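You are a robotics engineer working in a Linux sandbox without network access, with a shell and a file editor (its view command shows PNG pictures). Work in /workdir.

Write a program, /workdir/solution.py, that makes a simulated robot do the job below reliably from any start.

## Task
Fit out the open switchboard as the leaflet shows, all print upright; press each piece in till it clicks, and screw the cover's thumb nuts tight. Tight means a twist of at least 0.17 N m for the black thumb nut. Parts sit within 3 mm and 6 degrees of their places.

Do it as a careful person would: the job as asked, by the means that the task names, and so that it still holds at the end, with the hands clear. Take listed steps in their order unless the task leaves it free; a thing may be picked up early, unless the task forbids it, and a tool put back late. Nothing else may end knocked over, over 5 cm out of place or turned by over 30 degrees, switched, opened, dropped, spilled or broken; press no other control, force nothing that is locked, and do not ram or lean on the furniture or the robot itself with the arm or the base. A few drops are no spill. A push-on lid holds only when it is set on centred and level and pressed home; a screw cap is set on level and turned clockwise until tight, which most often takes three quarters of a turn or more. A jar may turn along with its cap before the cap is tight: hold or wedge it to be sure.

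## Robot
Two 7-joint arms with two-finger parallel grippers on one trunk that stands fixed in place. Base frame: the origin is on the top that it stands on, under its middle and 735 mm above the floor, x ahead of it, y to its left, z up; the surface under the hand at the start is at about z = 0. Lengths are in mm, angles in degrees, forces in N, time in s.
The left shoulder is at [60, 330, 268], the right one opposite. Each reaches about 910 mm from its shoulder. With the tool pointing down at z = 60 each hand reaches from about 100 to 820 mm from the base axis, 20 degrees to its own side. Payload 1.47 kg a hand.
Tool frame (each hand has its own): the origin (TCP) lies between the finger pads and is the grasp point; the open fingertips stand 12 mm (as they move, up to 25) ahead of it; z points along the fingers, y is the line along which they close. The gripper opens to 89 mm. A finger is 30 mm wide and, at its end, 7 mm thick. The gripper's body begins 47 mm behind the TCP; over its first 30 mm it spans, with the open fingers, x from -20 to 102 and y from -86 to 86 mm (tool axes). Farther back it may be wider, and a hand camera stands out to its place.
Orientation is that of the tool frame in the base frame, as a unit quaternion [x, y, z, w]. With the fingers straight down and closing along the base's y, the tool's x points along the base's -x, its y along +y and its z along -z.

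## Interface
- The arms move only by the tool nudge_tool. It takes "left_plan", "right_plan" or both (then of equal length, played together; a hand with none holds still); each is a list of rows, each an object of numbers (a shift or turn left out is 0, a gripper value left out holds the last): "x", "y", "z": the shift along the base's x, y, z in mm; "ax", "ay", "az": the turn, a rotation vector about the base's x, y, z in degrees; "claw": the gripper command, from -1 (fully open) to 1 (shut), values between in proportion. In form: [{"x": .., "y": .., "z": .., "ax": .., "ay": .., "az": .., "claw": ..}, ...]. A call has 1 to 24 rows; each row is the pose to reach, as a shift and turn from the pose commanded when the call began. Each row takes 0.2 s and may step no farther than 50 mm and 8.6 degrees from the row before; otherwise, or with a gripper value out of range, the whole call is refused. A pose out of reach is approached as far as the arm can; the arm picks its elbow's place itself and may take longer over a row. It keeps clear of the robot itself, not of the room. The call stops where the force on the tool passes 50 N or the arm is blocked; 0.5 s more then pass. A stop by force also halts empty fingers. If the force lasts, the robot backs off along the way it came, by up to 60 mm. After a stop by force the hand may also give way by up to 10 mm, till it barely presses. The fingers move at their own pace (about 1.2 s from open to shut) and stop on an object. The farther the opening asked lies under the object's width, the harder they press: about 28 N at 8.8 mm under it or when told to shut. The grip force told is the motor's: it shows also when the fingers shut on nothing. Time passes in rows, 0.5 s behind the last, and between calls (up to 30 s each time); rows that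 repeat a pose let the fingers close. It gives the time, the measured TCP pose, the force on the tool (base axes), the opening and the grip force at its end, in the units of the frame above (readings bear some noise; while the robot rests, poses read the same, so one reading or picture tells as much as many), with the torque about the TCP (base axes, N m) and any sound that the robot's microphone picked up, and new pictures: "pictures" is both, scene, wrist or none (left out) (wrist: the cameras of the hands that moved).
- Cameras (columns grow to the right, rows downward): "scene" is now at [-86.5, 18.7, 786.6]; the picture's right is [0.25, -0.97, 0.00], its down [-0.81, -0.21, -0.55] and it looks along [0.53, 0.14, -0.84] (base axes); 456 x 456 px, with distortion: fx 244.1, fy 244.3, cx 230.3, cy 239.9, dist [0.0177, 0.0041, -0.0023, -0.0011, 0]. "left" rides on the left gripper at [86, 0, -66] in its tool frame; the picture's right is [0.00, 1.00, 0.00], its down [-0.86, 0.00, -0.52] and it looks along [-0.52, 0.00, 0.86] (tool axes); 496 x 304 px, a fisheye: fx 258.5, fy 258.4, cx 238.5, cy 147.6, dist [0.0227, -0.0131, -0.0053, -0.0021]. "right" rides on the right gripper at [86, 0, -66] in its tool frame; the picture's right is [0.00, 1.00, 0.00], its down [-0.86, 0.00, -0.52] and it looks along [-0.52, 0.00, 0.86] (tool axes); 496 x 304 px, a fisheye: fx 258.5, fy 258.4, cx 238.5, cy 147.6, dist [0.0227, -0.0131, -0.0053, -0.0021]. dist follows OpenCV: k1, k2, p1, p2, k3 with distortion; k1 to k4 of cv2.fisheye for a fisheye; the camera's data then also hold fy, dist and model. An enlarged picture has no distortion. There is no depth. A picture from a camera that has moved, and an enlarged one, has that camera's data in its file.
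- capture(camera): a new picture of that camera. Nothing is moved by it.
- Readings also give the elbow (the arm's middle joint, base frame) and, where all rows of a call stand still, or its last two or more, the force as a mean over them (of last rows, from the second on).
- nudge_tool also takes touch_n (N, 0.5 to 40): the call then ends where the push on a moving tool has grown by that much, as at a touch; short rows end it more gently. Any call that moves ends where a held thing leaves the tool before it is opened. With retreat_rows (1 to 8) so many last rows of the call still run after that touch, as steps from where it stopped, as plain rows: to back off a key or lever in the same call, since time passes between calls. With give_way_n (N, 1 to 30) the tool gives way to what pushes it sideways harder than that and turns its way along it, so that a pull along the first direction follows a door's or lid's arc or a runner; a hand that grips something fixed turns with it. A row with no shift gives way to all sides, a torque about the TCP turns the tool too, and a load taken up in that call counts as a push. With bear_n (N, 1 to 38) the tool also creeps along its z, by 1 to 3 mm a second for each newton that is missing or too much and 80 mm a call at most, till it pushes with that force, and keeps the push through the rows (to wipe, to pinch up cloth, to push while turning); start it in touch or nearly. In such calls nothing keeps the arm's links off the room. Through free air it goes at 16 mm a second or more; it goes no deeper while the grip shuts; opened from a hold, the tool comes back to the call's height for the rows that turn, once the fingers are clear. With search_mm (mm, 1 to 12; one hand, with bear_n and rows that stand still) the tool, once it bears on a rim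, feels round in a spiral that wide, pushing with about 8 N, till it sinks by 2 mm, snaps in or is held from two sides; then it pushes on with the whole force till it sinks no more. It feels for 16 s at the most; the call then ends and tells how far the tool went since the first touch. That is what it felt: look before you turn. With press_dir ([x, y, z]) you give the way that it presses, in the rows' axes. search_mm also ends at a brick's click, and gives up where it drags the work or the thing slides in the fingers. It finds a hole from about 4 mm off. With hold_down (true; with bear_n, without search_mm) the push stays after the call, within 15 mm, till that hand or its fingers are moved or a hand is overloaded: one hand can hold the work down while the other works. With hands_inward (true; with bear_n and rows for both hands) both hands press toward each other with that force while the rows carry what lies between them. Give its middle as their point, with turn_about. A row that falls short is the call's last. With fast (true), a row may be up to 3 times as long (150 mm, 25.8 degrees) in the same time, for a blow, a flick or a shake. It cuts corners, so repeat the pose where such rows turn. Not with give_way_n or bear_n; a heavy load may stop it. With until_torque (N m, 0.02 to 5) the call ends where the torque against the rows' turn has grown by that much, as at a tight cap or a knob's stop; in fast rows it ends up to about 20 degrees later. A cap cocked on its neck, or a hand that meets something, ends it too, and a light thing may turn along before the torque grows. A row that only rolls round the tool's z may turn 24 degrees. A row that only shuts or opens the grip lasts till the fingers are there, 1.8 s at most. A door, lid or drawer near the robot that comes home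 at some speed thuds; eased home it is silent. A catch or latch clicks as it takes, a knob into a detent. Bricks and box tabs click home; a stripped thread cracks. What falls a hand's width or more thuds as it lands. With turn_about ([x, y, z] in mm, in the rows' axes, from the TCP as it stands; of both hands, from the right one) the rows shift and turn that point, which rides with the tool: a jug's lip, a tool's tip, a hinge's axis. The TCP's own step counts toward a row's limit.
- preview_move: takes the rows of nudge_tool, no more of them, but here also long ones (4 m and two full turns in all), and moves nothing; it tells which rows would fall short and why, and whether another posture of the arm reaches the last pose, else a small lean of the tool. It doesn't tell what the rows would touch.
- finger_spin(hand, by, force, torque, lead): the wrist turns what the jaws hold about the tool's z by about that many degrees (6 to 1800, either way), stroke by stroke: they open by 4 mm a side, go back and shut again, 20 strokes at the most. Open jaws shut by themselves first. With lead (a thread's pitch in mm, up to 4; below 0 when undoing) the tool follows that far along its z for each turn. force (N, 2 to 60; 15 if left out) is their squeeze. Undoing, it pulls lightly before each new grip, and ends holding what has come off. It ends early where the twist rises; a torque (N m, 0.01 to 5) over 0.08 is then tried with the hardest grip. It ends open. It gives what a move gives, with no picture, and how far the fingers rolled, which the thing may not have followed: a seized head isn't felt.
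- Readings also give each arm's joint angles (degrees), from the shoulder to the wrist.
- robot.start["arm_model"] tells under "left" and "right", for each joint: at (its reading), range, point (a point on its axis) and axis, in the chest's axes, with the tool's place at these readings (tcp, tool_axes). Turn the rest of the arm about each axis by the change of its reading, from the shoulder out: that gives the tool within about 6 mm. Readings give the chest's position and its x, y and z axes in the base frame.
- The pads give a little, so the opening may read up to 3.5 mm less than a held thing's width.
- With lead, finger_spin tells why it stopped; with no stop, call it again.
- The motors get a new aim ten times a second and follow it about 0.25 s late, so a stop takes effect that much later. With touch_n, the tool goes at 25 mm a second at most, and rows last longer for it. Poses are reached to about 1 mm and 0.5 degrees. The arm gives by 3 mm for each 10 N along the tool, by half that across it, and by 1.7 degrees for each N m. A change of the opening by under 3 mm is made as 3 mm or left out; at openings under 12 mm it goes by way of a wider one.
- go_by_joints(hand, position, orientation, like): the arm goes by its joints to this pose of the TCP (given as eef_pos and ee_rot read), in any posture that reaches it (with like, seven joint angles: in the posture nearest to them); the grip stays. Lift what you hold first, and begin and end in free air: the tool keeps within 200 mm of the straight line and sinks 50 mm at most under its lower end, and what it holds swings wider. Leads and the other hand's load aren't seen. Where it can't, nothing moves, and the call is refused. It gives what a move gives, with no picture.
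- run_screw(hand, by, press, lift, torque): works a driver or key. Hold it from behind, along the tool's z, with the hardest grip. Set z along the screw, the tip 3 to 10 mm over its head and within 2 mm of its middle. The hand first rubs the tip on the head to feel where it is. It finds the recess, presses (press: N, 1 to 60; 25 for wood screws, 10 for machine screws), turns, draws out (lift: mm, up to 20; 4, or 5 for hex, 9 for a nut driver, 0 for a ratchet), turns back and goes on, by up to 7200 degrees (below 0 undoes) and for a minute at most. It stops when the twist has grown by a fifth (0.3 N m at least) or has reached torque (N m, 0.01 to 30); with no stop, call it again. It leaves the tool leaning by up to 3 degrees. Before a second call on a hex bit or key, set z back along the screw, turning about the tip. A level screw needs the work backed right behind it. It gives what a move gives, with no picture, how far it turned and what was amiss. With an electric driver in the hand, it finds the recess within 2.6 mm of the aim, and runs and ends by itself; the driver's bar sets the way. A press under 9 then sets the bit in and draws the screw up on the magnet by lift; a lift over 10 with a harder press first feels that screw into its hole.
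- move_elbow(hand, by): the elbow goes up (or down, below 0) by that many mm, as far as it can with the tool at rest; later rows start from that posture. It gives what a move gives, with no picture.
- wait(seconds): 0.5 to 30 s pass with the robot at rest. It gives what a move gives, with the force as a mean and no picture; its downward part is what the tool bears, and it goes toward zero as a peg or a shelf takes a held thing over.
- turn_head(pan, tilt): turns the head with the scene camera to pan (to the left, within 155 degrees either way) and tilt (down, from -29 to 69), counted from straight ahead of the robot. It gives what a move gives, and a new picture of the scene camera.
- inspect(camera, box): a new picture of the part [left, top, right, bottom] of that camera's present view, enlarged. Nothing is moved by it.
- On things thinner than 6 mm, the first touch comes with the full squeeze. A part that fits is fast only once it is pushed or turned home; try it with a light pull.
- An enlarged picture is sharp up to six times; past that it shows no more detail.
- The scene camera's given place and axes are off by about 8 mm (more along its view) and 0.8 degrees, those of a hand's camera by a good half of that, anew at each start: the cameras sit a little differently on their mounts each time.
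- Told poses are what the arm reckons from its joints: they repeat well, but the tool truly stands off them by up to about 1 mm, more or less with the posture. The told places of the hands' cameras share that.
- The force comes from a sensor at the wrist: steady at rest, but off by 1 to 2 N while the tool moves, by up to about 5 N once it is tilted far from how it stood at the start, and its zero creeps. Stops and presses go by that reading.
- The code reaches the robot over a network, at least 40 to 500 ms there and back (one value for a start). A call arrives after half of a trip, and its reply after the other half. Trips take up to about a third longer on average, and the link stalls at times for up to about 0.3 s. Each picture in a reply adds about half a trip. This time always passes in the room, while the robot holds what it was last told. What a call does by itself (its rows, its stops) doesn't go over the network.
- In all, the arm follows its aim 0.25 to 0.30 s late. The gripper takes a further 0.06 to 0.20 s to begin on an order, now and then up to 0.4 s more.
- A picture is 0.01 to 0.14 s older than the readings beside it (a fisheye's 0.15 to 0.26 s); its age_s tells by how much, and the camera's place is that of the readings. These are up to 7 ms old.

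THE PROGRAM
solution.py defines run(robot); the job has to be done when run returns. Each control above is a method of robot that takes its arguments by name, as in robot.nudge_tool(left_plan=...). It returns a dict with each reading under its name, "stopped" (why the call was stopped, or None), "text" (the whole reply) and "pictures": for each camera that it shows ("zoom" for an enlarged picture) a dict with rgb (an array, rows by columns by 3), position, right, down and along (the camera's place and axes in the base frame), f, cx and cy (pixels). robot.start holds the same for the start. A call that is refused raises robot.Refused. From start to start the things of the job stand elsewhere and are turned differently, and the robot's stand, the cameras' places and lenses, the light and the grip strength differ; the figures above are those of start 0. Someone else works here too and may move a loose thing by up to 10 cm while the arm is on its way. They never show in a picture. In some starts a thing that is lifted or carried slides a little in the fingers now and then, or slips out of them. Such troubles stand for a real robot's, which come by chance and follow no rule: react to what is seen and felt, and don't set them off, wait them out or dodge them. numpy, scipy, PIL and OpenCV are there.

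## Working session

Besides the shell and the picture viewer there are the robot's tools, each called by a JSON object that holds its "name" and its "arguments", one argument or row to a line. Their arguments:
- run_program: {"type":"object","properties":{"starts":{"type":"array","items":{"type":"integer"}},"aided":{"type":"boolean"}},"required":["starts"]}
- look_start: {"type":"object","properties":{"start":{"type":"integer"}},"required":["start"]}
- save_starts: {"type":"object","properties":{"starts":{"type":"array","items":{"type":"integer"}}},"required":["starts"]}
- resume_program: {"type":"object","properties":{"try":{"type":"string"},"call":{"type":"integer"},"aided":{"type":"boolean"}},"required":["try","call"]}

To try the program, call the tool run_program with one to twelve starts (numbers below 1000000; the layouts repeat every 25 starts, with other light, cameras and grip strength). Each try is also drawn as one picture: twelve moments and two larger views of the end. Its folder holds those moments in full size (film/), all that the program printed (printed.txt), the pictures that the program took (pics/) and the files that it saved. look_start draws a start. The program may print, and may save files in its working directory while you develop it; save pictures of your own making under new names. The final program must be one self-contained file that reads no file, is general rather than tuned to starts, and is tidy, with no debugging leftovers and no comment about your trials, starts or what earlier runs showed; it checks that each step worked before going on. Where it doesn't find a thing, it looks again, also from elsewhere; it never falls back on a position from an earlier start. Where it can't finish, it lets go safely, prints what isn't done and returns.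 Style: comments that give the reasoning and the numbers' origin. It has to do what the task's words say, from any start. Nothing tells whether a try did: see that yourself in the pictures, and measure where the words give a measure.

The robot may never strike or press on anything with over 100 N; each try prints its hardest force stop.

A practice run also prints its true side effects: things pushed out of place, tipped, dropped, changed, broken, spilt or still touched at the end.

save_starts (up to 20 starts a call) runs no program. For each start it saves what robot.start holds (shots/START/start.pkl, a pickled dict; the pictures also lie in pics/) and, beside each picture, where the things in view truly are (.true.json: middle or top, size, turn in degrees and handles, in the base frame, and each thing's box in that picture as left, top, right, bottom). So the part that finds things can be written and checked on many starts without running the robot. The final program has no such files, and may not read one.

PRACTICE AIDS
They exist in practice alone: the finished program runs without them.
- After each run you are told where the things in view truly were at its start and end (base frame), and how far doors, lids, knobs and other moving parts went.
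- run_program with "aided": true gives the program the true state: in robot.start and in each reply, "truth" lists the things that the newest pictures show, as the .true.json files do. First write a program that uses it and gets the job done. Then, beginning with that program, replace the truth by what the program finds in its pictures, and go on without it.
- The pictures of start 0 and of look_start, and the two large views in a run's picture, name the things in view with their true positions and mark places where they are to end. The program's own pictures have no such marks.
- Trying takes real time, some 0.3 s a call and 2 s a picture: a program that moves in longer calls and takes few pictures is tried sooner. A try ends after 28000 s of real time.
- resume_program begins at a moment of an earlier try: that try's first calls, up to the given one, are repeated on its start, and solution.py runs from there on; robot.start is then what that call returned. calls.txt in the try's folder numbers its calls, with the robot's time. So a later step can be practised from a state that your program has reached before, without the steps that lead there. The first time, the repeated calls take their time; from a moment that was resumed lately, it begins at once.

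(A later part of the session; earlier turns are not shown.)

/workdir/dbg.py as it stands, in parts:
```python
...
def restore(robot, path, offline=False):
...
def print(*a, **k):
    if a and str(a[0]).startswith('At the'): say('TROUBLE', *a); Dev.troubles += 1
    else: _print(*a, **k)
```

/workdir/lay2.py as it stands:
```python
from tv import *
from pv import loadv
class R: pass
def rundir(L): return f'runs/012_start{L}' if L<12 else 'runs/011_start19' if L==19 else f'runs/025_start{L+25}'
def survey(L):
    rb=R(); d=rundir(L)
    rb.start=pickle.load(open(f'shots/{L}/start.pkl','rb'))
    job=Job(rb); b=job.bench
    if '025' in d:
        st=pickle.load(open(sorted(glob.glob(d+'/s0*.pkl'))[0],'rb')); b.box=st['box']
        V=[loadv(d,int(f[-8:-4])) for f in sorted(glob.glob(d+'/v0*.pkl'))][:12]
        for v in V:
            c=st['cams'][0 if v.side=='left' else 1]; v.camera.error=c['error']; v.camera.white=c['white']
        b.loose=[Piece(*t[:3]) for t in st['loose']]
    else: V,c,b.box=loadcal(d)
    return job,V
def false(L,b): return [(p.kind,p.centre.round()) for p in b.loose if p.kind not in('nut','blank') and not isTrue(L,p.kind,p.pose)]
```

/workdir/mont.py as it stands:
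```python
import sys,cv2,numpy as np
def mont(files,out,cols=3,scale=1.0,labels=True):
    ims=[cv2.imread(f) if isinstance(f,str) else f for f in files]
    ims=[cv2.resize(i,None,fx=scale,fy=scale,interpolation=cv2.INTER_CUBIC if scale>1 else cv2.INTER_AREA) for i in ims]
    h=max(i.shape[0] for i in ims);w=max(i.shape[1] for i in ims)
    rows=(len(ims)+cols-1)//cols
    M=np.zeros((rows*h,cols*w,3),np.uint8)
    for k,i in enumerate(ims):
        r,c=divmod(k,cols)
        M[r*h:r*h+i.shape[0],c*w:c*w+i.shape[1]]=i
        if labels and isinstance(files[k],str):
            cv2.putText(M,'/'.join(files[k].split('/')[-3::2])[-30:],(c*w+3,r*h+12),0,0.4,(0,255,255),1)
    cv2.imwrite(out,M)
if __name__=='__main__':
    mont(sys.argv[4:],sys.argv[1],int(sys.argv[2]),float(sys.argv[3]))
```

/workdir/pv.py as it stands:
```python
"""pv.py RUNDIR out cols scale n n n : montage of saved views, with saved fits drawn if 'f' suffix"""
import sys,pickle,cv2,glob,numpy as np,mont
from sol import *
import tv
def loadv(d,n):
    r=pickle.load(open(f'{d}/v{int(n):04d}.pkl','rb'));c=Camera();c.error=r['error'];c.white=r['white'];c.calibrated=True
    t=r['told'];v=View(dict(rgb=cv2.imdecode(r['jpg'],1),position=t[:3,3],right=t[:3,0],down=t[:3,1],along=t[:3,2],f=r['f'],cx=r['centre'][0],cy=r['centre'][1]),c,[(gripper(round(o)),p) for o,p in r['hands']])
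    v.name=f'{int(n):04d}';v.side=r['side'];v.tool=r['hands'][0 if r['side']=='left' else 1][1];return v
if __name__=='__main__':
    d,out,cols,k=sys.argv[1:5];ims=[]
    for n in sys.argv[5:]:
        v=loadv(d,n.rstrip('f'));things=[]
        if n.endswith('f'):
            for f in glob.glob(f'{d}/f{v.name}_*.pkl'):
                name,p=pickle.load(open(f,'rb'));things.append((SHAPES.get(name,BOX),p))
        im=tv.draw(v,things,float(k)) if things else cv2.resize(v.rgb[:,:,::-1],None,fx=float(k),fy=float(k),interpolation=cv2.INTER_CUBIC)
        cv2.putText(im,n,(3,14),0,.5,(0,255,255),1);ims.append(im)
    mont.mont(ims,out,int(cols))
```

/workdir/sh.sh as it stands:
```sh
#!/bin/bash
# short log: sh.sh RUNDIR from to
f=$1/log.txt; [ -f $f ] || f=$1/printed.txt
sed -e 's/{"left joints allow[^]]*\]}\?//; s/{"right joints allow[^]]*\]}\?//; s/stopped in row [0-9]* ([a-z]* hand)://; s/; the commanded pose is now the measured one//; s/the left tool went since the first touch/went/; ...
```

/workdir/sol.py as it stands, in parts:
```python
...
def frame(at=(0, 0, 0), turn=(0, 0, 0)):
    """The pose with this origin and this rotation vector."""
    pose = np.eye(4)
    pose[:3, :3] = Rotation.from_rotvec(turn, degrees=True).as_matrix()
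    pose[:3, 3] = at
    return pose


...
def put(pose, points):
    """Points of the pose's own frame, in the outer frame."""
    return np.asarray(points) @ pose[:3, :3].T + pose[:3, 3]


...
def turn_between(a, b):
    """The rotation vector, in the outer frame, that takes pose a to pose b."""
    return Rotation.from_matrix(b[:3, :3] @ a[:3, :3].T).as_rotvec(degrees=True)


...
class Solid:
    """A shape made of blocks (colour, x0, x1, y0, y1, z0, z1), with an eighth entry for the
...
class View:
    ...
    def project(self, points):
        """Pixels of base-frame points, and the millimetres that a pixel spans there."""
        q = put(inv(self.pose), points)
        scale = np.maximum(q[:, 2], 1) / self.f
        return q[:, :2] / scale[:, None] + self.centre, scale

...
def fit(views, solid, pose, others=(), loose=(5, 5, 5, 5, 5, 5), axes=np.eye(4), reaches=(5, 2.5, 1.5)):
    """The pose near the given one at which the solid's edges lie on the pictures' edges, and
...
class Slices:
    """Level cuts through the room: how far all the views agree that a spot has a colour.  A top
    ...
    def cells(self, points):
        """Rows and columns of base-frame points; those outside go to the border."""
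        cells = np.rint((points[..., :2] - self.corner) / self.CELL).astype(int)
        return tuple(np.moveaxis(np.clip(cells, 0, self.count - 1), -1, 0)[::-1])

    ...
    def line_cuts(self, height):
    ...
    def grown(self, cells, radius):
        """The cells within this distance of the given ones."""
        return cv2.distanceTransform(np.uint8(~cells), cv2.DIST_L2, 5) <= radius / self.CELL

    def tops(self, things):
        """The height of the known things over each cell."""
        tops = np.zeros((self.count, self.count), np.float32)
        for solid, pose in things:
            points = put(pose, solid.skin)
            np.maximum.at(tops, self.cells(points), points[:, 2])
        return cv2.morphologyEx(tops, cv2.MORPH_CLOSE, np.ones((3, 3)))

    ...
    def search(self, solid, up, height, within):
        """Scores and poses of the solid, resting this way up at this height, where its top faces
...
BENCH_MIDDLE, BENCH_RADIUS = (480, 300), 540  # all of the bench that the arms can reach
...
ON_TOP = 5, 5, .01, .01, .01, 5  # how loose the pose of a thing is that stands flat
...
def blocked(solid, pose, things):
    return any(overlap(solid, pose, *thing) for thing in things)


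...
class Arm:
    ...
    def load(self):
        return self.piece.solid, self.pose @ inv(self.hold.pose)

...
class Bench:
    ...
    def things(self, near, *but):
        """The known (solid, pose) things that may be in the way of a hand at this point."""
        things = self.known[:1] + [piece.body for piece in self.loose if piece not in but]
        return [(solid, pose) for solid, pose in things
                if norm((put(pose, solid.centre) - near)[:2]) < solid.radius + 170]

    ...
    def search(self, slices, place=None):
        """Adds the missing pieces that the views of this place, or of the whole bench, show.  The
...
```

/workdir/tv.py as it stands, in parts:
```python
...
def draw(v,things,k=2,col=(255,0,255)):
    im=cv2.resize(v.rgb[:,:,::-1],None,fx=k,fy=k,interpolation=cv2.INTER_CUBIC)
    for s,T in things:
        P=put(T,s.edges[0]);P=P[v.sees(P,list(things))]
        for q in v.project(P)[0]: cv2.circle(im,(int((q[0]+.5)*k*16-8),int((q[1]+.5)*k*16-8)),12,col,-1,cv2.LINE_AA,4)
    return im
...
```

```bash
cd /workdir; cat > t44.py <<'E'
import re,glob,numpy as np,collections
rows=collections.defaultdict(list); ys={}
for f in sorted(glob.glob('runs/02[4-9]*/log.txt')+glob.glob('runs/03*/log.txt')):
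    L=open(f).read().split('\n'); cur=None; Y=[]
    for l in L:
        if 'INSERT' in l: cur=dict(run=f.split('/')[1],n=l.split(']')[0][1:],kind=re.search(r'INSERT (.*) real',l)[1],s=[],force=None,res='')
        elif cur is None: continue
        elif m:=re.search(r'sight .* tool on piece \[(.*)\] \[(.*)\]',l): cur['s'].append(np.r_[np.array(m[1].split(),float),np.array(m[2].split(),float)])
        elif 'snap' in l or "didn't click" in l:
            m=re.search(r"'bear_n': (\d+)",l); cur['res']='NOCLICK' if "didn't" in l else (m[1] if m else 'glide')
            if cur['s']: rows[cur['kind'].split()[-1]].append(cur); Y.append(cur['s'][-1][1])
            cur=None
        elif 'PICK' in l or 'PUTDOWN' in l: cur=None
    if Y: ys[f.split('/')[1]]=(round(float(np.median(Y)),1),round(float(np.std(Y)),1))
print(ys)
np.set_printoptions(precision=1,suppress=True,linewidth=200)
for k,R in rows.items():
    S=np.array([r['s'][-1] for r in R]); print(k,len(R),'mean',S.mean(0),'sd',S.std(0),'zmax',np.sort(S[:,2])[-4:],collections.Counter(r['res'] for r in R))
    for r in R:
        s=r['s'][-1]
        if r['res'] in('NOCLICK','36') or abs(s[4])>4 or (k in('bar','cartridge') and s[2]>1.3): print('    ',r['run'],r['n'],r['res'],s)
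E
python3 t44.py; ./sh.sh runs/032_start90 150 185 170 | grep -E "PICK|miss|T8"
```

```text
{'026_start20': (0.7, 0.2), '026_start23': (2.1, 0.3), '026_start34': (1.5, 0.5), '026_start36': (-0.5, 0.2), '027_start12': (0.1, 0.1), '027_start13': (-0.1, 0.2), '027_start20': (0.3, 0.2), '027_start34': (1.5, 0.5), '028_start14': (-0.2, 0.2), '028_start15': (1.0, 0.1), '028_start16': (0.3, 0.2), '028_start17': (-0.6, 0.3), '029_start18': (-0.9, 0.1), '029_start21': (1.5, 0.2), '029_start22': (-0.7, 0.2), '029_start24': (-0.1, 0.3), '030_start16': (0.6, 0.3), '030_start17': (-0.7, 0.1), '030_start19': (-0.5, 0.8), '030_start24': (-0.3, 0.1), '031_start57': (-0.7, 0.6), '031_start60': (0.1, 0.3), '031_start66': (-0.6, 0.1), '031_start74': (-1.3, 0.6), '032_start85': (1.6, 0.1), '032_start90': (-0.2, 0.2), '032_start94': (1.7, 0.1), '032_start99': (-0.1, 0.5)}
bar 60 mean [ 0.2  0.2 -0.3 -0.1 -0.1  0.1] sd [1.1 0.9 1.5 0.4 1.2 0.2] zmax [1.5 1.7 1.7 2.1] Counter({'20': 37, '30': 19, 'NOCLICK': 4})
     027_start34 121 30 [-0.2  1.2  1.4  0.9  0.1  0.2]
     029_start21 70 20 [ 0.5  1.6  1.4  0.2  0.9 -0.2]
     029_start21 111 30 [ 0.8  1.5  1.5  0.3 -0.8  0.1]
     032_start90 71 NOCLICK [-1.5  0.1  1.3 -0.   0.9  0.2]
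     032_start90 141 30 [-1.7 -0.2  1.7  0.3  0.9  0.4]
     032_start94 57 NOCLICK [ 0.8  1.5  1.7  0.3 -0.3 -0. ]
     032_start94 86 NOCLICK [-0.4  1.6 -2.2  0.1 -8.9  0.6]
     032_start94 141 NOCLICK [-0.9  1.7  2.1 -0.  -0.1 -0. ]
switch 50 mean [-0.   0.2 -0.6 -0.1  0.6 -0.1] sd [1.  0.9 1.1 0.2 0.6 0.2] zmax [0.4 0.5 0.9 1. ] Counter({'20': 50})
base 25 mean [ 0.4  0.3 -2.2 -0.2 -1.1 -0.1] sd [0.8 0.8 0.9 0.3 0.8 0.2] zmax [-1.3 -1.1 -1.  -0.9] Counter({'20': 25})
cartridge 49 mean [ 0.4  0.2 -1.1 -0.   0.1  0. ] sd [0.9 0.9 1.1 0.4 0.6 0.2] zmax [0.2 0.2 0.3 0.4] Counter({'20': 48, '30': 1})
breaker 139 mean [ 0.4  0.2 -0.8 -0.   0.7  0.1] sd [0.6 0.9 0.9 0.3 1.1 0.4] zmax [0.5 0.6 1.  1.7] Counter({'20': 139})
     027_start20 317 20 [ 0.9  0.2 -4.2 -0.4  4.6  0. ]
blank 35 mean [ 0.5  0.3 -1.2  0.   1.5  0.1] sd [0.8 0.9 0.9 0.3 1.1 0.2] zmax [-0.4 -0.3 -0.2  0.7] Counter({'20': 35})
[154] PICK entry plate left [778.8 377.5 17.2] score 1.45 merit 0.45 w 10.0 o 24.0 z [ 2.9 -2.4 -9.3]
[158] t344 l T8 [770.8 384. 40.3] [ 195.6 -174.3 40.3] F [-0.6, -0.3, 0.4] o 24.0 g 0.6 TOUCH 
[158] miss [-1.1 0.8 5.9] [0. 0.3 0.2]
[167] search 1s missing [] cover [692. 676. 11.] [0 0 1] 0.57; cartridge [ 319. -124. 7.] [1 0 0] 0.06; cartridge [445. 4. 7.] [-1 0 0] 0.01; nut [665. 514. 9.] [0 0 1] 1
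[167] PICK entry plate left [778.2 377.4 17.2] score 1.45 merit 0.45 w 10.0 o 24.0 z [ 2.9 -2.4 -9.3]
[171] t374 l T8 [769.8 384.2 40.1] [ 195.1 -173.5 40.1] F [0.0, -0.2, 0.1] o 23.7 g 0.1 TOUCH 
[171] miss [-0.9 1.3 5.7] [-0. 0. -0.]
[180] search 1s missing [] cover [692. 676. 11.] [0 0 1] 0.57; cartridge [ 319. -124. 7.] [1 0 0] 0.06; cartridge [445. 4. 7.] [-1 0 0] 0.01; nut [665. 514. 9.] [0 0 1] 1
[180] PICK entry plate left [778.4 377.5 17.2] score 1.41 merit 0.41 w 4.0 o 18.0 z [ 0. 0. -10.]
[184] t403 l T8 [774.7 374.2 50.3] [ 191.4 -184. 50.3] F [0.4, -0.1, -0.1] o 17.7 g 0.2 
[184] miss [ 0.3 -0.1 -0.3] [ 0.2 -0.2 -0.1]
```

```bash
cd /workdir; cat t14.py lay.py; python3 - <<'E'
import json,glob,numpy as np
for s in range(25):
    T={}
    for f in glob.glob(f'shots/{s}/pics/*.true.json'):
        d=json.load(open(f))
        for t in (d if isinstance(d,list) else d.get('things',d)):
            T[t['name']]=t
    for n,t in T.items():
        if 'entry' in n: print(s,{k:v for k,v in t.items() if k in('middle','top','turn','size','turn_deg')})
E
```

```text
from lay2 import *
for s in map(int,sys.argv[1:]):
    job,V=survey(s); b=job.bench; pl=job.planner
    b.loose=[Piece(k,p) for k,p in pickle.load(open(f'v/found{s}.pkl','rb'))]
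    b.map_out(V);out=[];T=time.time()
    for step in STEPS:
      kind=step[0]
      for _ in range(5):
        t=time.time()
        ps=[p for p in b.loose if p.kind==kind]
        try:
            st=list(b.in_the_way(kind))
            if st: out.append(f'STRAY {[q.kind for q in st]} for {kind}')
            g=best_of(pl.to_carry(q) for q in st if q not in ps) or pl.next_move([q for q in st if q in ps] or ps);p=g.piece
            if isinstance(g,Drag): out.append(f'DRAG {p.kind} {g.shift} {time.time()-t:.0f}s');p.pose=frame(g.shift)@p.pose;continue
            b.loose.remove(p)
            if p in ps and (g.hold.turn is not None or g.arm.side=='right' and pl.handover(p,g.hold,1)):
                if g.score<.9 or time.time()-t>3: out.append(f'{kind} {g.arm.side[0]} s{g.score:.1f} {time.time()-t:.0f}s')
                break
            g.arm.piece,g.arm.hold=p,g.hold
            try: f=pl.free_place(g.arm)
            finally: g.arm.piece=None
            out.append(f'MOVE {p.kind}{"" if p in ps else " for "+kind} {g.arm.side[0]} s{g.score:.1f} {p.centre[:2].round()}->{f[:2,3].round()} {time.time()-t:.0f}s')
            p.pose=f;b.loose.append(p)
        except Trouble as e:
            out.append(f'TROUBLE {e} {ps[0].centre.round()}')
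            if ps[0] in b.loose: b.loose.remove(ps[0])
            break
      b.fitted.append(step)
    print('==',s,f'{time.time()-T:.0f}s','; '.join(out),flush=True)
import json,cv2,numpy as np,collections
def truth(s):
    T={}
    for c in ('scene','left','right'):
        for t in json.load(open(f'shots/{s}/pics/000_{c}.true.json'))['things']:
            T[(t['name'],tuple(t['centre']))]=t
    return list(T.values())
if __name__=='__main__':
    D=collections.defaultdict(list)
    for s in range(25):
        T=truth(s)
        print(s,len(T),''.join(t['name'][0] for t in T if 'breaker' in t['name']),end=' | ')
        for t in T: D[t['name']].append((s,t))
    print()
    for n,L in D.items():
        c=np.array([t['centre'] for s,t in L])
        u=(c[:,0]+c[:,1])*.7071;v=(c[:,1]-c[:,0])*.7071
        print(n,len(L),'u',u.min().round(),u.max().round(),'v',v.min().round(),v.max().round())
        print('    poses',dict(collections.Counter((t['tilt'],tuple(t['foot_top_z'])) for s,t in L)))
        print('    odd',[(s,t['tilt'],t['foot_top_z']) for s,t in L if t['tilt'] not in (0,90) or t['foot_top_z'][0]>1])
        print('    yaw',sorted(int(t['yaw']) for s,t in L))
0 {'size': [80.0, 10.0, 34.0]}
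1 {'size': [80.0, 10.0, 34.0]}
2 {'size': [80.0, 10.0, 34.0]}
3 {'size': [80.0, 10.0, 34.0]}
4 {'size': [80.0, 10.0, 34.0]}
5 {'size': [80.0, 10.0, 34.0]}
6 {'size': [80.0, 10.0, 34.0]}
7 {'size': [80.0, 10.0, 34.0]}
8 {'size': [80.0, 10.0, 34.0]}
9 {'size': [80.0, 10.0, 34.0]}
10 {'size': [80.0, 10.0, 34.0]}
11 {'size': [80.0, 10.0, 34.0]}
12 {'size': [80.0, 10.0, 34.0]}
13 {'size': [80.0, 10.0, 34.0]}
14 {'size': [80.0, 10.0, 34.0]}
15 {'size': [80.0, 10.0, 34.0]}
16 {'size': [80.0, 10.0, 34.0]}
17 {'size': [80.0, 10.0, 34.0]}
18 {'size': [80.0, 10.0, 34.0]}
19 {'size': [80.0, 10.0, 34.0]}
20 {'size': [80.0, 10.0, 34.0]}
21 {'size': [80.0, 10.0, 34.0]}
22 {'size': [80.0, 10.0, 34.0]}
23 {'size': [80.0, 10.0, 34.0]}
24 {'size': [80.0, 10.0, 34.0]}
```

```bash
cd /workdir; cat > t45.py <<'E'
from rp import *
d='runs/032_start94'
V=[loadv(d,n) for n in (186,190,192,194,196)]
u=(778,305)
S=frame((770,335,0),Z*45)
ims=[]
for z in (3,13):
    acc=[]
    for v in V:
        g=np.mgrid[-70:70:.25,-70:70:.25]; P=put(S,np.c_[g[1].ravel(),-g[0].ravel(),np.full(g[0].size,z)])
        px=v.project(P)[0].reshape(560,560,2).astype(np.float32)
        acc.append(cv2.remap(v.rgb[:,:,::-1].copy(),px,None,cv2.INTER_CUBIC).astype(float))
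    im=np.uint8(np.clip(np.mean(acc,0)*1.5,0,255))
    for k in range(0,560,40): cv2.line(im,(k,0),(k,6),(0,255,255)); cv2.line(im,(0,k),(6,k),(0,255,255))
    ims.append(im)
cv2.imwrite('v/a.png',np.hstack(ims))
E
python3 t45.py
```

```text
(no output)
```

View /workdir/v/a.png

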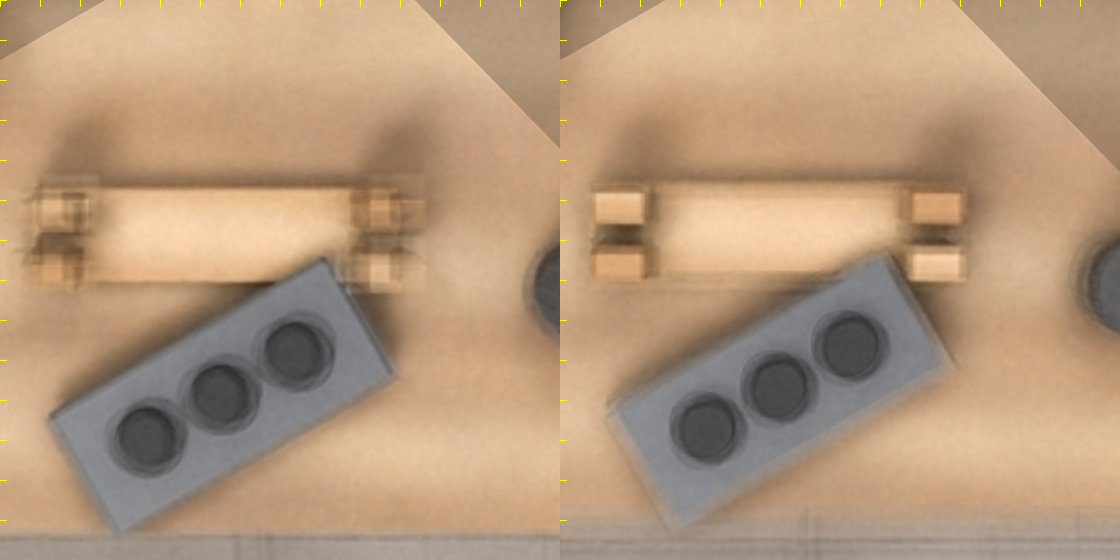

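```bash
cd /workdir; grep -c "entry plate: the left hand stopped" runs/02[4-9]*/log.txt runs/03*/log.txt | grep -v ":0"; cat > t46.py <<'E'
import sys,glob
from rp import *
import mont
def surveyed(d):
    first=sorted(glob.glob(d+'/s[0-9]*.pkl'))[0]; n=int(first[-8:-4])
    job=restore(R(),first,True)
    V=[loadv(d,int(f[-8:-4])) for f in sorted(glob.glob(d+'/v[0-9]*.pkl')) if int(f[-8:-4])<=n][:13]
    for v in V: v.camera=(job.rig.left if v.side=='left' else job.rig.right).camera
    return job,V
if __name__=='__main__':
  ims=[]
  for d in sys.argv[1:]:
    job,V=surveyed(d); b=job.bench
    s=Slices(V,(760,340),130); tops=s.tops(b.known)
    e=s.line_cuts(12).max(0); im=np.uint8(np.dstack([e*255]*3)); im[e>.75]=(0,0,255); im[tops>0]=(120,60,0)
    ims.append(cv2.resize(im[::-1],None,fx=2.6,fy=2.6,interpolation=cv2.INTER_NEAREST))
  mont.mont(ims,'v/a.png',4)
E
python3 t46.py runs/032* runs/031* runs/029*
```

```text
runs/028_start15/log.txt:2
runs/030_start19/log.txt:3
runs/032_start90/log.txt:2
runs/032_start94/log.txt:6
```

View /workdir/v/a.png

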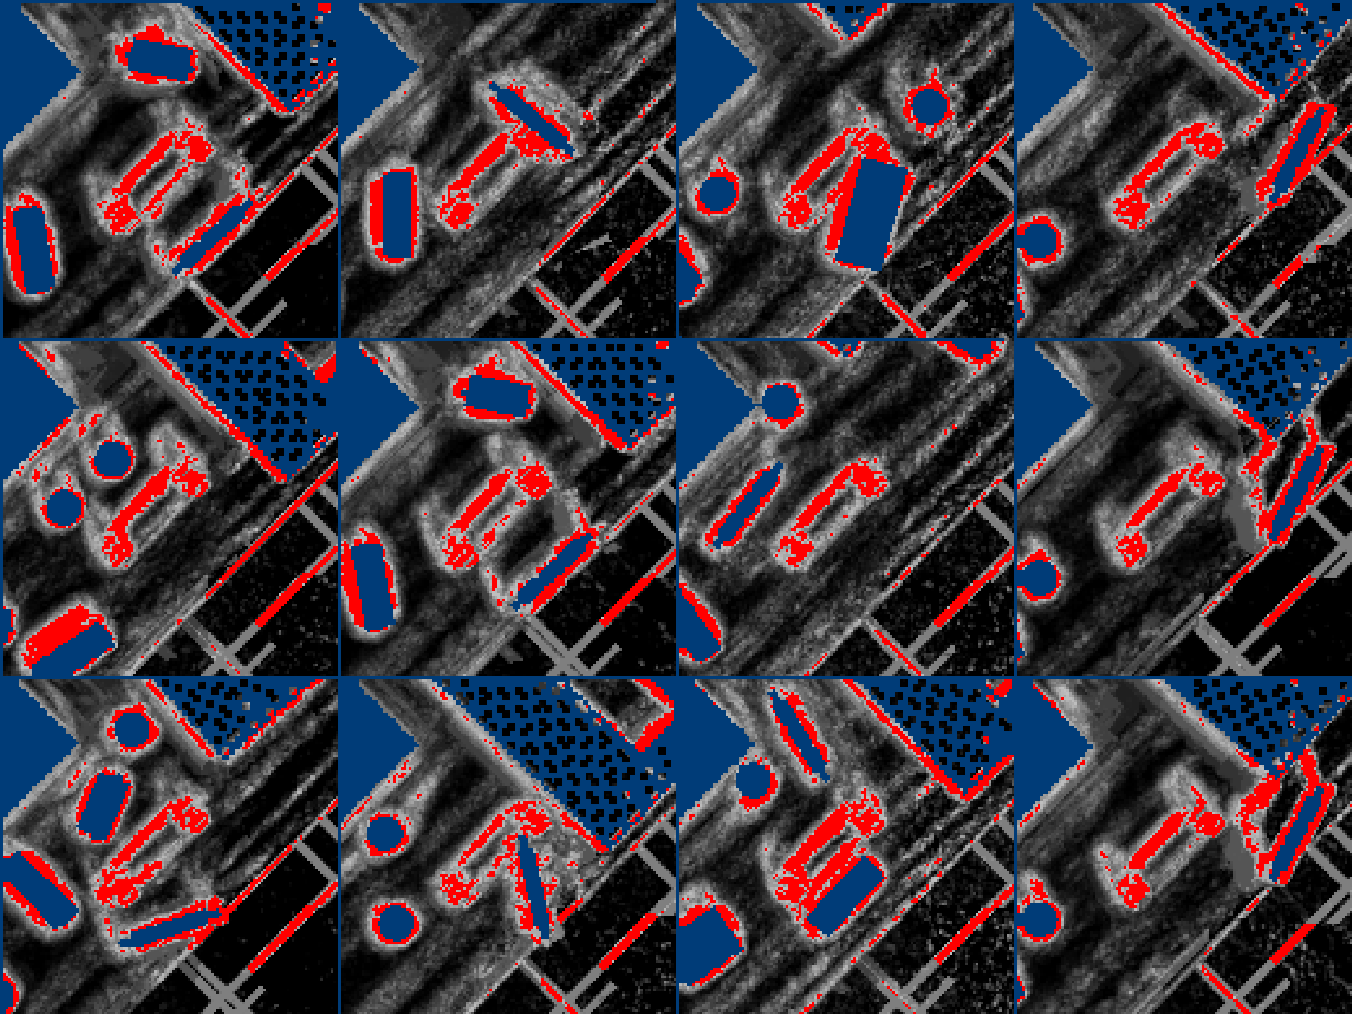

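```bash
cd /workdir; cat > t47.py <<'E'
from t46 import *
d='runs/032_start94'
V=[loadv(d,n) for n in (186,190,192,194,196,199)]
job=restore(R(),d+'/s0196.pkl',True); known=job.bench.things(np.array([770,335,0]))
def rack(p):
    L,W,B,H,PL,G=p
    return Solid([(WOOD,-L,L,-W,W,0,B)]+[(WOOD,(L-PL)*s,L*s,G*t,W*t,B,H) for s in(-1,1) for t in(-1,1)],step=2)
p=np.array([46.5,11.7,2,13,13,2.7]); pose=frame(put(frame((770,335,0),Z*45),(-15.5,11.5,0)),Z*45)
def score(p):
    return fit(V,rack(p),pose,known,ON_TOP,reaches=(3,2,1.5))
pose,b=score(p);print(pose[:3,3],b)
for it in range(3):
    for k in range(6):
        for dlt in (-1,-.5,.5,1):
            q=p.copy();q[k]+=dlt
            if q[2]<=0: continue
            s=score(q)[1]
            if s>b+.002:b,p=s,q
    pose=score(p)[0];print(p,b,pose[:3,3],turn_between(np.eye(4),pose))
import tv
mont.mont([tv.draw(v,[(rack(p),pose)],1.) for v in V],'v/a.png',3)
E
python3 t47.py
```

```text
[751.1 331.9  -0. ] 0.6418942455175226
[46.5 11.2  1.  13.  13.   2.7] 0.664629841931146 [751.  331.9  -0. ] [-0. -0. 45.]
[46.5 11.2  1.  13.  13.   2.7] 0.664629841931146 [751.  331.9   0. ] [-0. -0. 45.]
[46.5 11.2  1.  13.  13.   2.7] 0.664629841931146 [751.  331.9   0. ] [-0. -0. 45.]
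```

View /workdir/v/a.png

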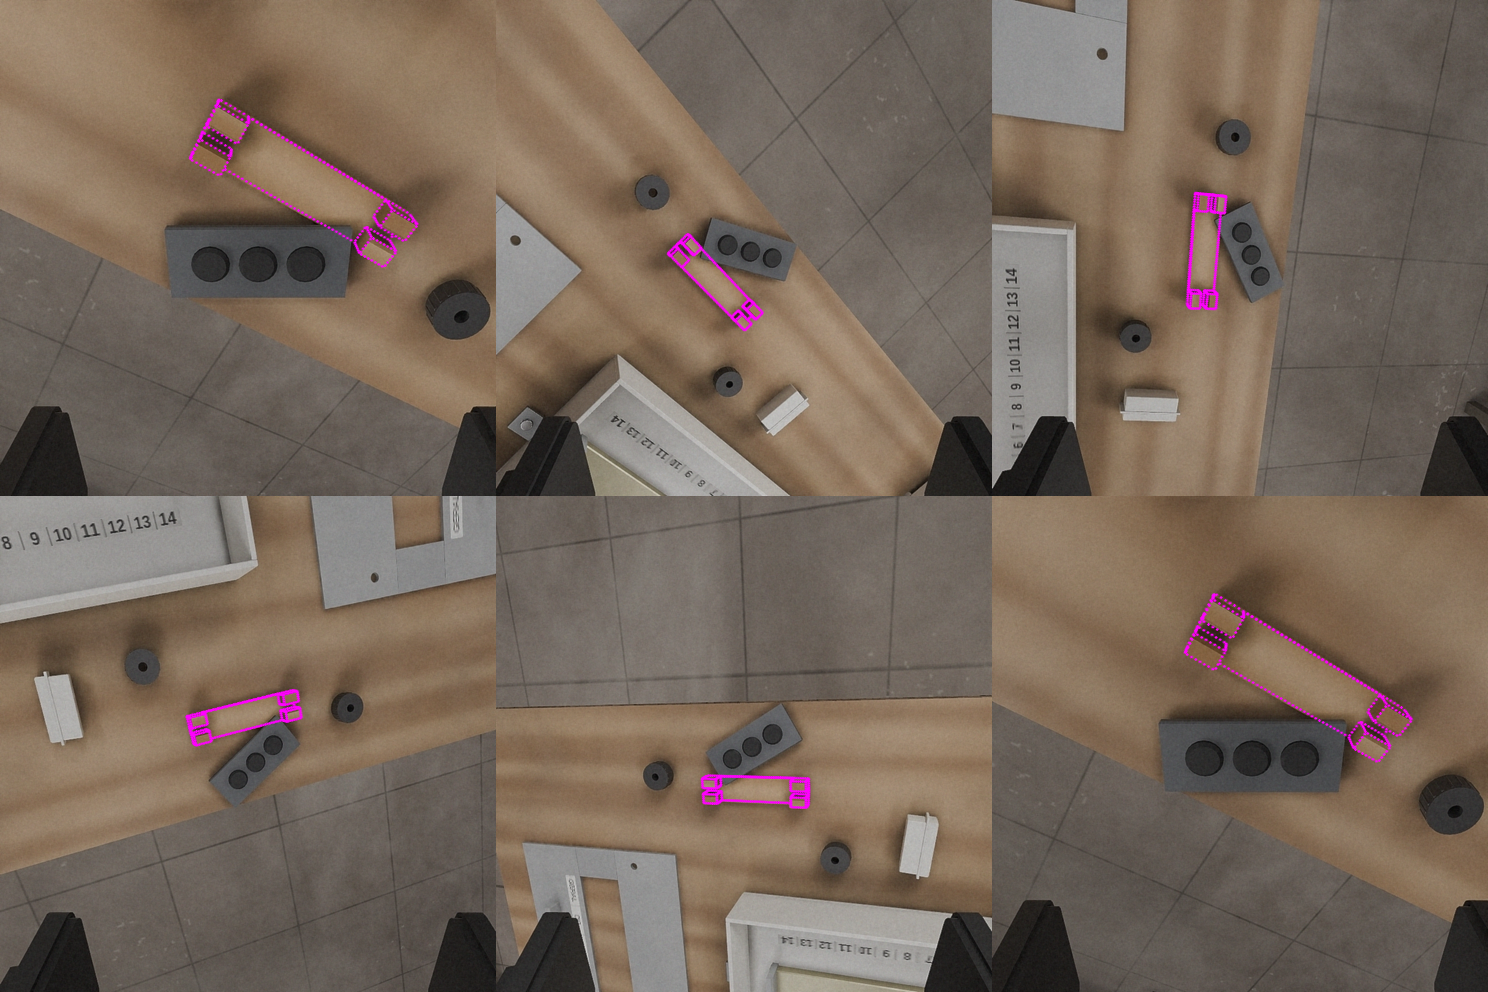

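```bash
cd /workdir; cat > t48.py <<'E'
from t46 import *
RACK=Solid([(WOOD,-46.5,46.5,-11.4,11.4,0,2)]+[(WOOD,33.5*s,46.5*s,2.7*t,11.4*t,2,13) for s in(-1,1) for t in(-1,1)],step=2)
for d in sys.argv[1:]:
    job,V=surveyed(d); b=job.bench
    s=Slices(V,BENCH_MIDDLE,BENCH_RADIUS); tops=s.tops(b.known); s.bare
    t=time.time()
    hits=s.search(RACK,Z,0,s.bare&(tops==0)); t1=time.time()-t
    true=lambda p:norm(p[:2,3]-(751,332))<6
    rank=next((k for k,(sc,p) in enumerate(hits) if true(p)),None)
    out=[]
    for k,(sc,p) in enumerate(hits[:60]):
        if blocked(RACK,p,b.known): continue
        q,e=fit(V,RACK,p,b.things(p[:3,3]),ON_TOP,reaches=(4,2.5,1.5)); out.append((round(e,2),k,round(float(sc),2),true(q),q[:2,3].round()))
    out.sort(key=lambda o:-o[0])
    print(d[5:],len(hits),'rank',rank,f'{t1:.1f} {time.time()-t:.1f}s',out[:1],[o for o in out if not o[3]][:2],flush=True)
E
python3 t48.py runs/032* runs/031* runs/029* | sed 's/np.float64//g; s/np.True_/T/g; s/np.False_/F/g; s/array//g'
```

```text
032_start85 165 rank 52 1.7 2.6s [((0.65), 52, 0.39, T, ([750., 330.]))] [((0.37), 0, 0.52, F, ([ 103., -108.])), ((0.35), 22, 0.41, F, ([ 83., -88.]))]
032_start90 186 rank 58 1.6 2.5s [((0.42), 58, 0.39, T, ([749., 335.]))] [((0.34), 39, 0.41, F, ([ 87., -88.])), ((0.3), 3, 0.53, F, ([ 104., -105.]))]
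032_start94 187 rank 32 1.6 2.7s [((0.62), 32, 0.41, T, ([751., 332.]))] [((0.41), 6, 0.48, F, ([ 100., -100.])), ((0.37), 1, 0.5, F, ([ 111., -111.]))]
032_start99 197 rank 50 1.5 2.4s [((0.62), 50, 0.37, T, ([749., 333.]))] [((0.3), 7, 0.47, F, ([ 118., -121.])), ((0.3), 30, 0.4, F, ([ 204., -101.]))]
031_start57 234 rank 93 1.5 2.4s [((0.36), 3, 0.52, F, ([ 101., -105.]))] [((0.36), 3, 0.52, F, ([ 101., -105.])), ((0.33), 12, 0.47, F, ([ 96., -99.]))]
031_start60 204 rank 102 1.6 2.3s [((0.35), 35, 0.41, F, ([ 93., -98.]))] [((0.35), 35, 0.41, F, ([ 93., -98.])), ((0.32), 39, 0.41, F, ([ 89., -94.]))]
031_start66 190 rank 86 1.6 2.4s [((0.34), 21, 0.42, F, ([ 94., -95.]))] [((0.34), 21, 0.42, F, ([ 94., -95.])), ((0.31), 10, 0.47, F, ([ 99., -99.]))]
031_start74 159 rank 53 1.5 2.5s [((0.62), 53, 0.36, T, ([749., 333.]))] [((0.32), 12, 0.42, F, ([ 82., -86.])), ((0.27), 7, 0.43, F, ([ 95., -98.]))]
029_start18 186 rank 58 1.7 2.7s [((0.42), 58, 0.38, T, ([748., 335.]))] [((0.32), 1, 0.52, F, ([ 104., -105.])), ((0.32), 8, 0.47, F, ([ 95., -96.]))]
029_start21 206 rank 66 1.8 2.8s [((0.39), 15, 0.43, F, ([760., 343.]))] [((0.39), 15, 0.43, F, ([760., 343.])), ((0.35), 7, 0.47, F, ([ 99., -97.]))]
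029_start22 190 rank 23 1.7 2.6s [((0.34), 24, 0.43, F, ([ 86., -87.]))] [((0.34), 24, 0.43, F, ([ 86., -87.])), ((0.3), 32, 0.41, F, ([980., 531.]))]
029_start24 205 rank 86 1.7 2.8s [((0.36), 0, 0.54, F, ([ 104., -108.]))] [((0.36), 0, 0.54, F, ([ 104., -108.])), ((0.35), 2, 0.48, F, ([ 103., -107.]))]
```

```bash
cd /workdir; cat > t48.py <<'E'
from t46 import *
RACK=Solid([(WOOD,-46.5,46.5,-11.4,11.4,0,2)]+[(WOOD,33.5*s,46.5*s,2.7*t,11.4*t,2,13) for s in(-1,1) for t in(-1,1)],step=2)
for d in sys.argv[1:]:
    job,V=surveyed(d); b=job.bench
    s=Slices(V,BENCH_MIDDLE,BENCH_RADIUS); tops=s.tops(b.known); s.bare
    t=time.time()
    e=(s.line_cuts(12).max(0)>.75)&~s.grown(~s.bare,8)
    rough=cv2.blur(np.float32(e),(45,45))
    r,c=s.cells(np.array([751,332.]))
    hits=s.search(RACK,Z,0,(rough>.02)&~s.grown(~s.bare,6)); t1=time.time()-t
    true=lambda p:norm(p[:2,3]-(750,332))<5
    out=[]
    for k,(sc,p0) in enumerate(hits):
      for sh in (0,-10,10):
        p=p0@frame(X*sh)
        if blocked(RACK,p,b.known): continue
        q,e=fit(V,RACK,p,b.things(p[:3,3]),ON_TOP,reaches=(6,4,2.5,1.5)); out.append((round(e,2),k,true(q),q[:2,3].round()))
    out.sort(key=lambda o:-o[0])
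    print(d[5:],len(hits),f'rough {rough[r,c]:.2f} {t1:.1f} {time.time()-t:.1f}s',out[:1],[o for o in out if not o[2]][:2],flush=True)
E
python3 t48.py runs/032* runs/031* runs/030* runs/029* runs/028* runs/027* | sed 's/np.float64//g; s/np.True_/T/g; s/np.False_/F/g; s/array//g'
```

```text
032_start85 124 rough 0.21 1.3 7.4s [((0.65), 35, T, ([750., 330.]))] [((0.42), 35, F, ([760., 340.])), ((0.42), 38, F, ([760., 340.]))]
032_start90 148 rough 0.21 1.4 9.1s [((0.63), 49, T, ([750., 334.]))] [((0.51), 67, F, ([759., 342.])), ((0.48), 49, F, ([760., 344.]))]
032_start94 139 rough 0.22 1.2 10.2s [((0.62), 20, T, ([751., 332.]))] [((0.43), 4, F, ([ 96., -96.])), ((0.43), 20, F, ([760., 341.]))]
032_start99 153 rough 0.17 1.3 8.9s [((0.62), 44, T, ([749., 333.]))] [((0.41), 44, F, ([759., 343.])), ((0.41), 53, F, ([759., 343.]))]
031_start57 177 rough 0.18 1.2 11.7s [((0.63), 69, T, ([749., 333.]))] [((0.45), 69, F, ([758., 341.])), ((0.44), 82, F, ([758., 341.]))]
031_start60 143 rough 0.19 1.2 7.9s [((0.64), 70, T, ([751., 332.]))] [((0.45), 70, F, ([760., 340.])), ((0.45), 77, F, ([760., 340.]))]
031_start66 145 rough 0.16 1.2 8.4s [((0.6), 67, T, ([750., 333.]))] [((0.38), 67, F, ([759., 343.])), ((0.38), 72, F, ([742., 325.]))]
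031_start74 118 rough 0.14 1.1 7.7s [((0.62), 42, T, ([749., 333.]))] [((0.41), 42, F, ([758., 342.])), ((0.41), 47, F, ([758., 342.]))]
030_start16 121 rough 0.17 1.1 7.0s [((0.59), 75, T, ([750., 334.]))] [((0.39), 75, F, ([759., 343.])), ((0.39), 75, F, ([741., 325.]))]
030_start17 152 rough 0.15 1.2 10.1s [((0.6), 144, T, ([750., 332.]))] [((0.39), 144, F, ([759., 341.])), ((0.37), 144, F, ([740., 323.]))]
030_start19 136 rough 0.26 1.1 9.3s [((0.62), 29, T, ([749., 334.]))] [((0.43), 29, F, ([757., 342.])), ((0.41), 29, F, ([739., 325.]))]
030_start24 140 rough 0.19 1.2 10.0s [((0.64), 68, T, ([749., 331.]))] [((0.41), 3, F, ([ 92., -99.])), ((0.41), 7, F, ([  93., -100.]))]
029_start18 144 rough 0.20 1.3 9.4s [((0.65), 40, T, ([749., 334.]))] [((0.41), 40, F, ([740., 324.])), ((0.41), 40, F, ([758., 343.]))]
029_start21 170 rough 0.17 1.4 13.3s [((0.63), 15, T, ([750., 333.]))] [((0.43), 54, F, ([742., 324.])), ((0.42), 21, F, ([223.,  -2.]))]
029_start22 151 rough 0.27 1.4 9.9s [((0.39), 148, F, ([740., 323.]))] [((0.39), 148, F, ([740., 323.])), ((0.35), 22, F, ([ 93., -94.]))]
029_start24 155 rough 0.17 1.6 12.2s [((0.63), 62, T, ([749., 331.]))] [((0.41), 0, F, ([ 95., -99.])), ((0.41), 2, F, ([ 95., -99.]))]
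028_start14 164 rough 0.24 1.4 12.3s [((0.64), 11, T, ([751., 332.]))] [((0.43), 11, F, ([760., 342.])), ((0.43), 41, F, ([760., 342.]))]
028_start15 149 rough 0.22 1.4 9.9s [((0.65), 38, T, ([751., 331.]))] [((0.49), 81, F, ([760., 340.])), ((0.41), 38, F, ([741., 322.]))]
028_start16 128 rough 0.18 1.4 7.8s [((0.6), 81, T, ([751., 334.]))] [((0.42), 81, F, ([760., 343.])), ((0.42), 85, F, ([760., 343.]))]
028_start17 145 rough 0.15 1.3 11.0s [((0.61), 114, T, ([749., 332.]))] [((0.4), 26, F, ([126.,  18.])), ((0.39), 114, F, ([758., 342.]))]
027_start12 148 rough 0.16 1.4 11.1s [((0.61), 79, T, ([751., 334.]))] [((0.39), 79, F, ([760., 343.])), ((0.39), 79, F, ([741., 325.]))]
027_start13 123 rough 0.19 1.4 9.1s [((0.63), 43, T, ([751., 333.]))] [((0.41), 43, F, ([760., 343.])), ((0.4), 48, F, ([741., 324.]))]
027_start20 110 rough 0.18 1.3 8.0s [((0.61), 68, T, ([751., 332.]))] [((0.41), 68, F, ([760., 341.])), ((0.4), 18, F, ([ 95., -96.]))]
027_start34 167 rough 0.19 1.5 12.7s [((0.59), 102, T, ([749., 331.]))] [((0.39), 92, F, ([ 96., -99.])), ((0.38), 8, F, ([ 104., -106.]))]
```

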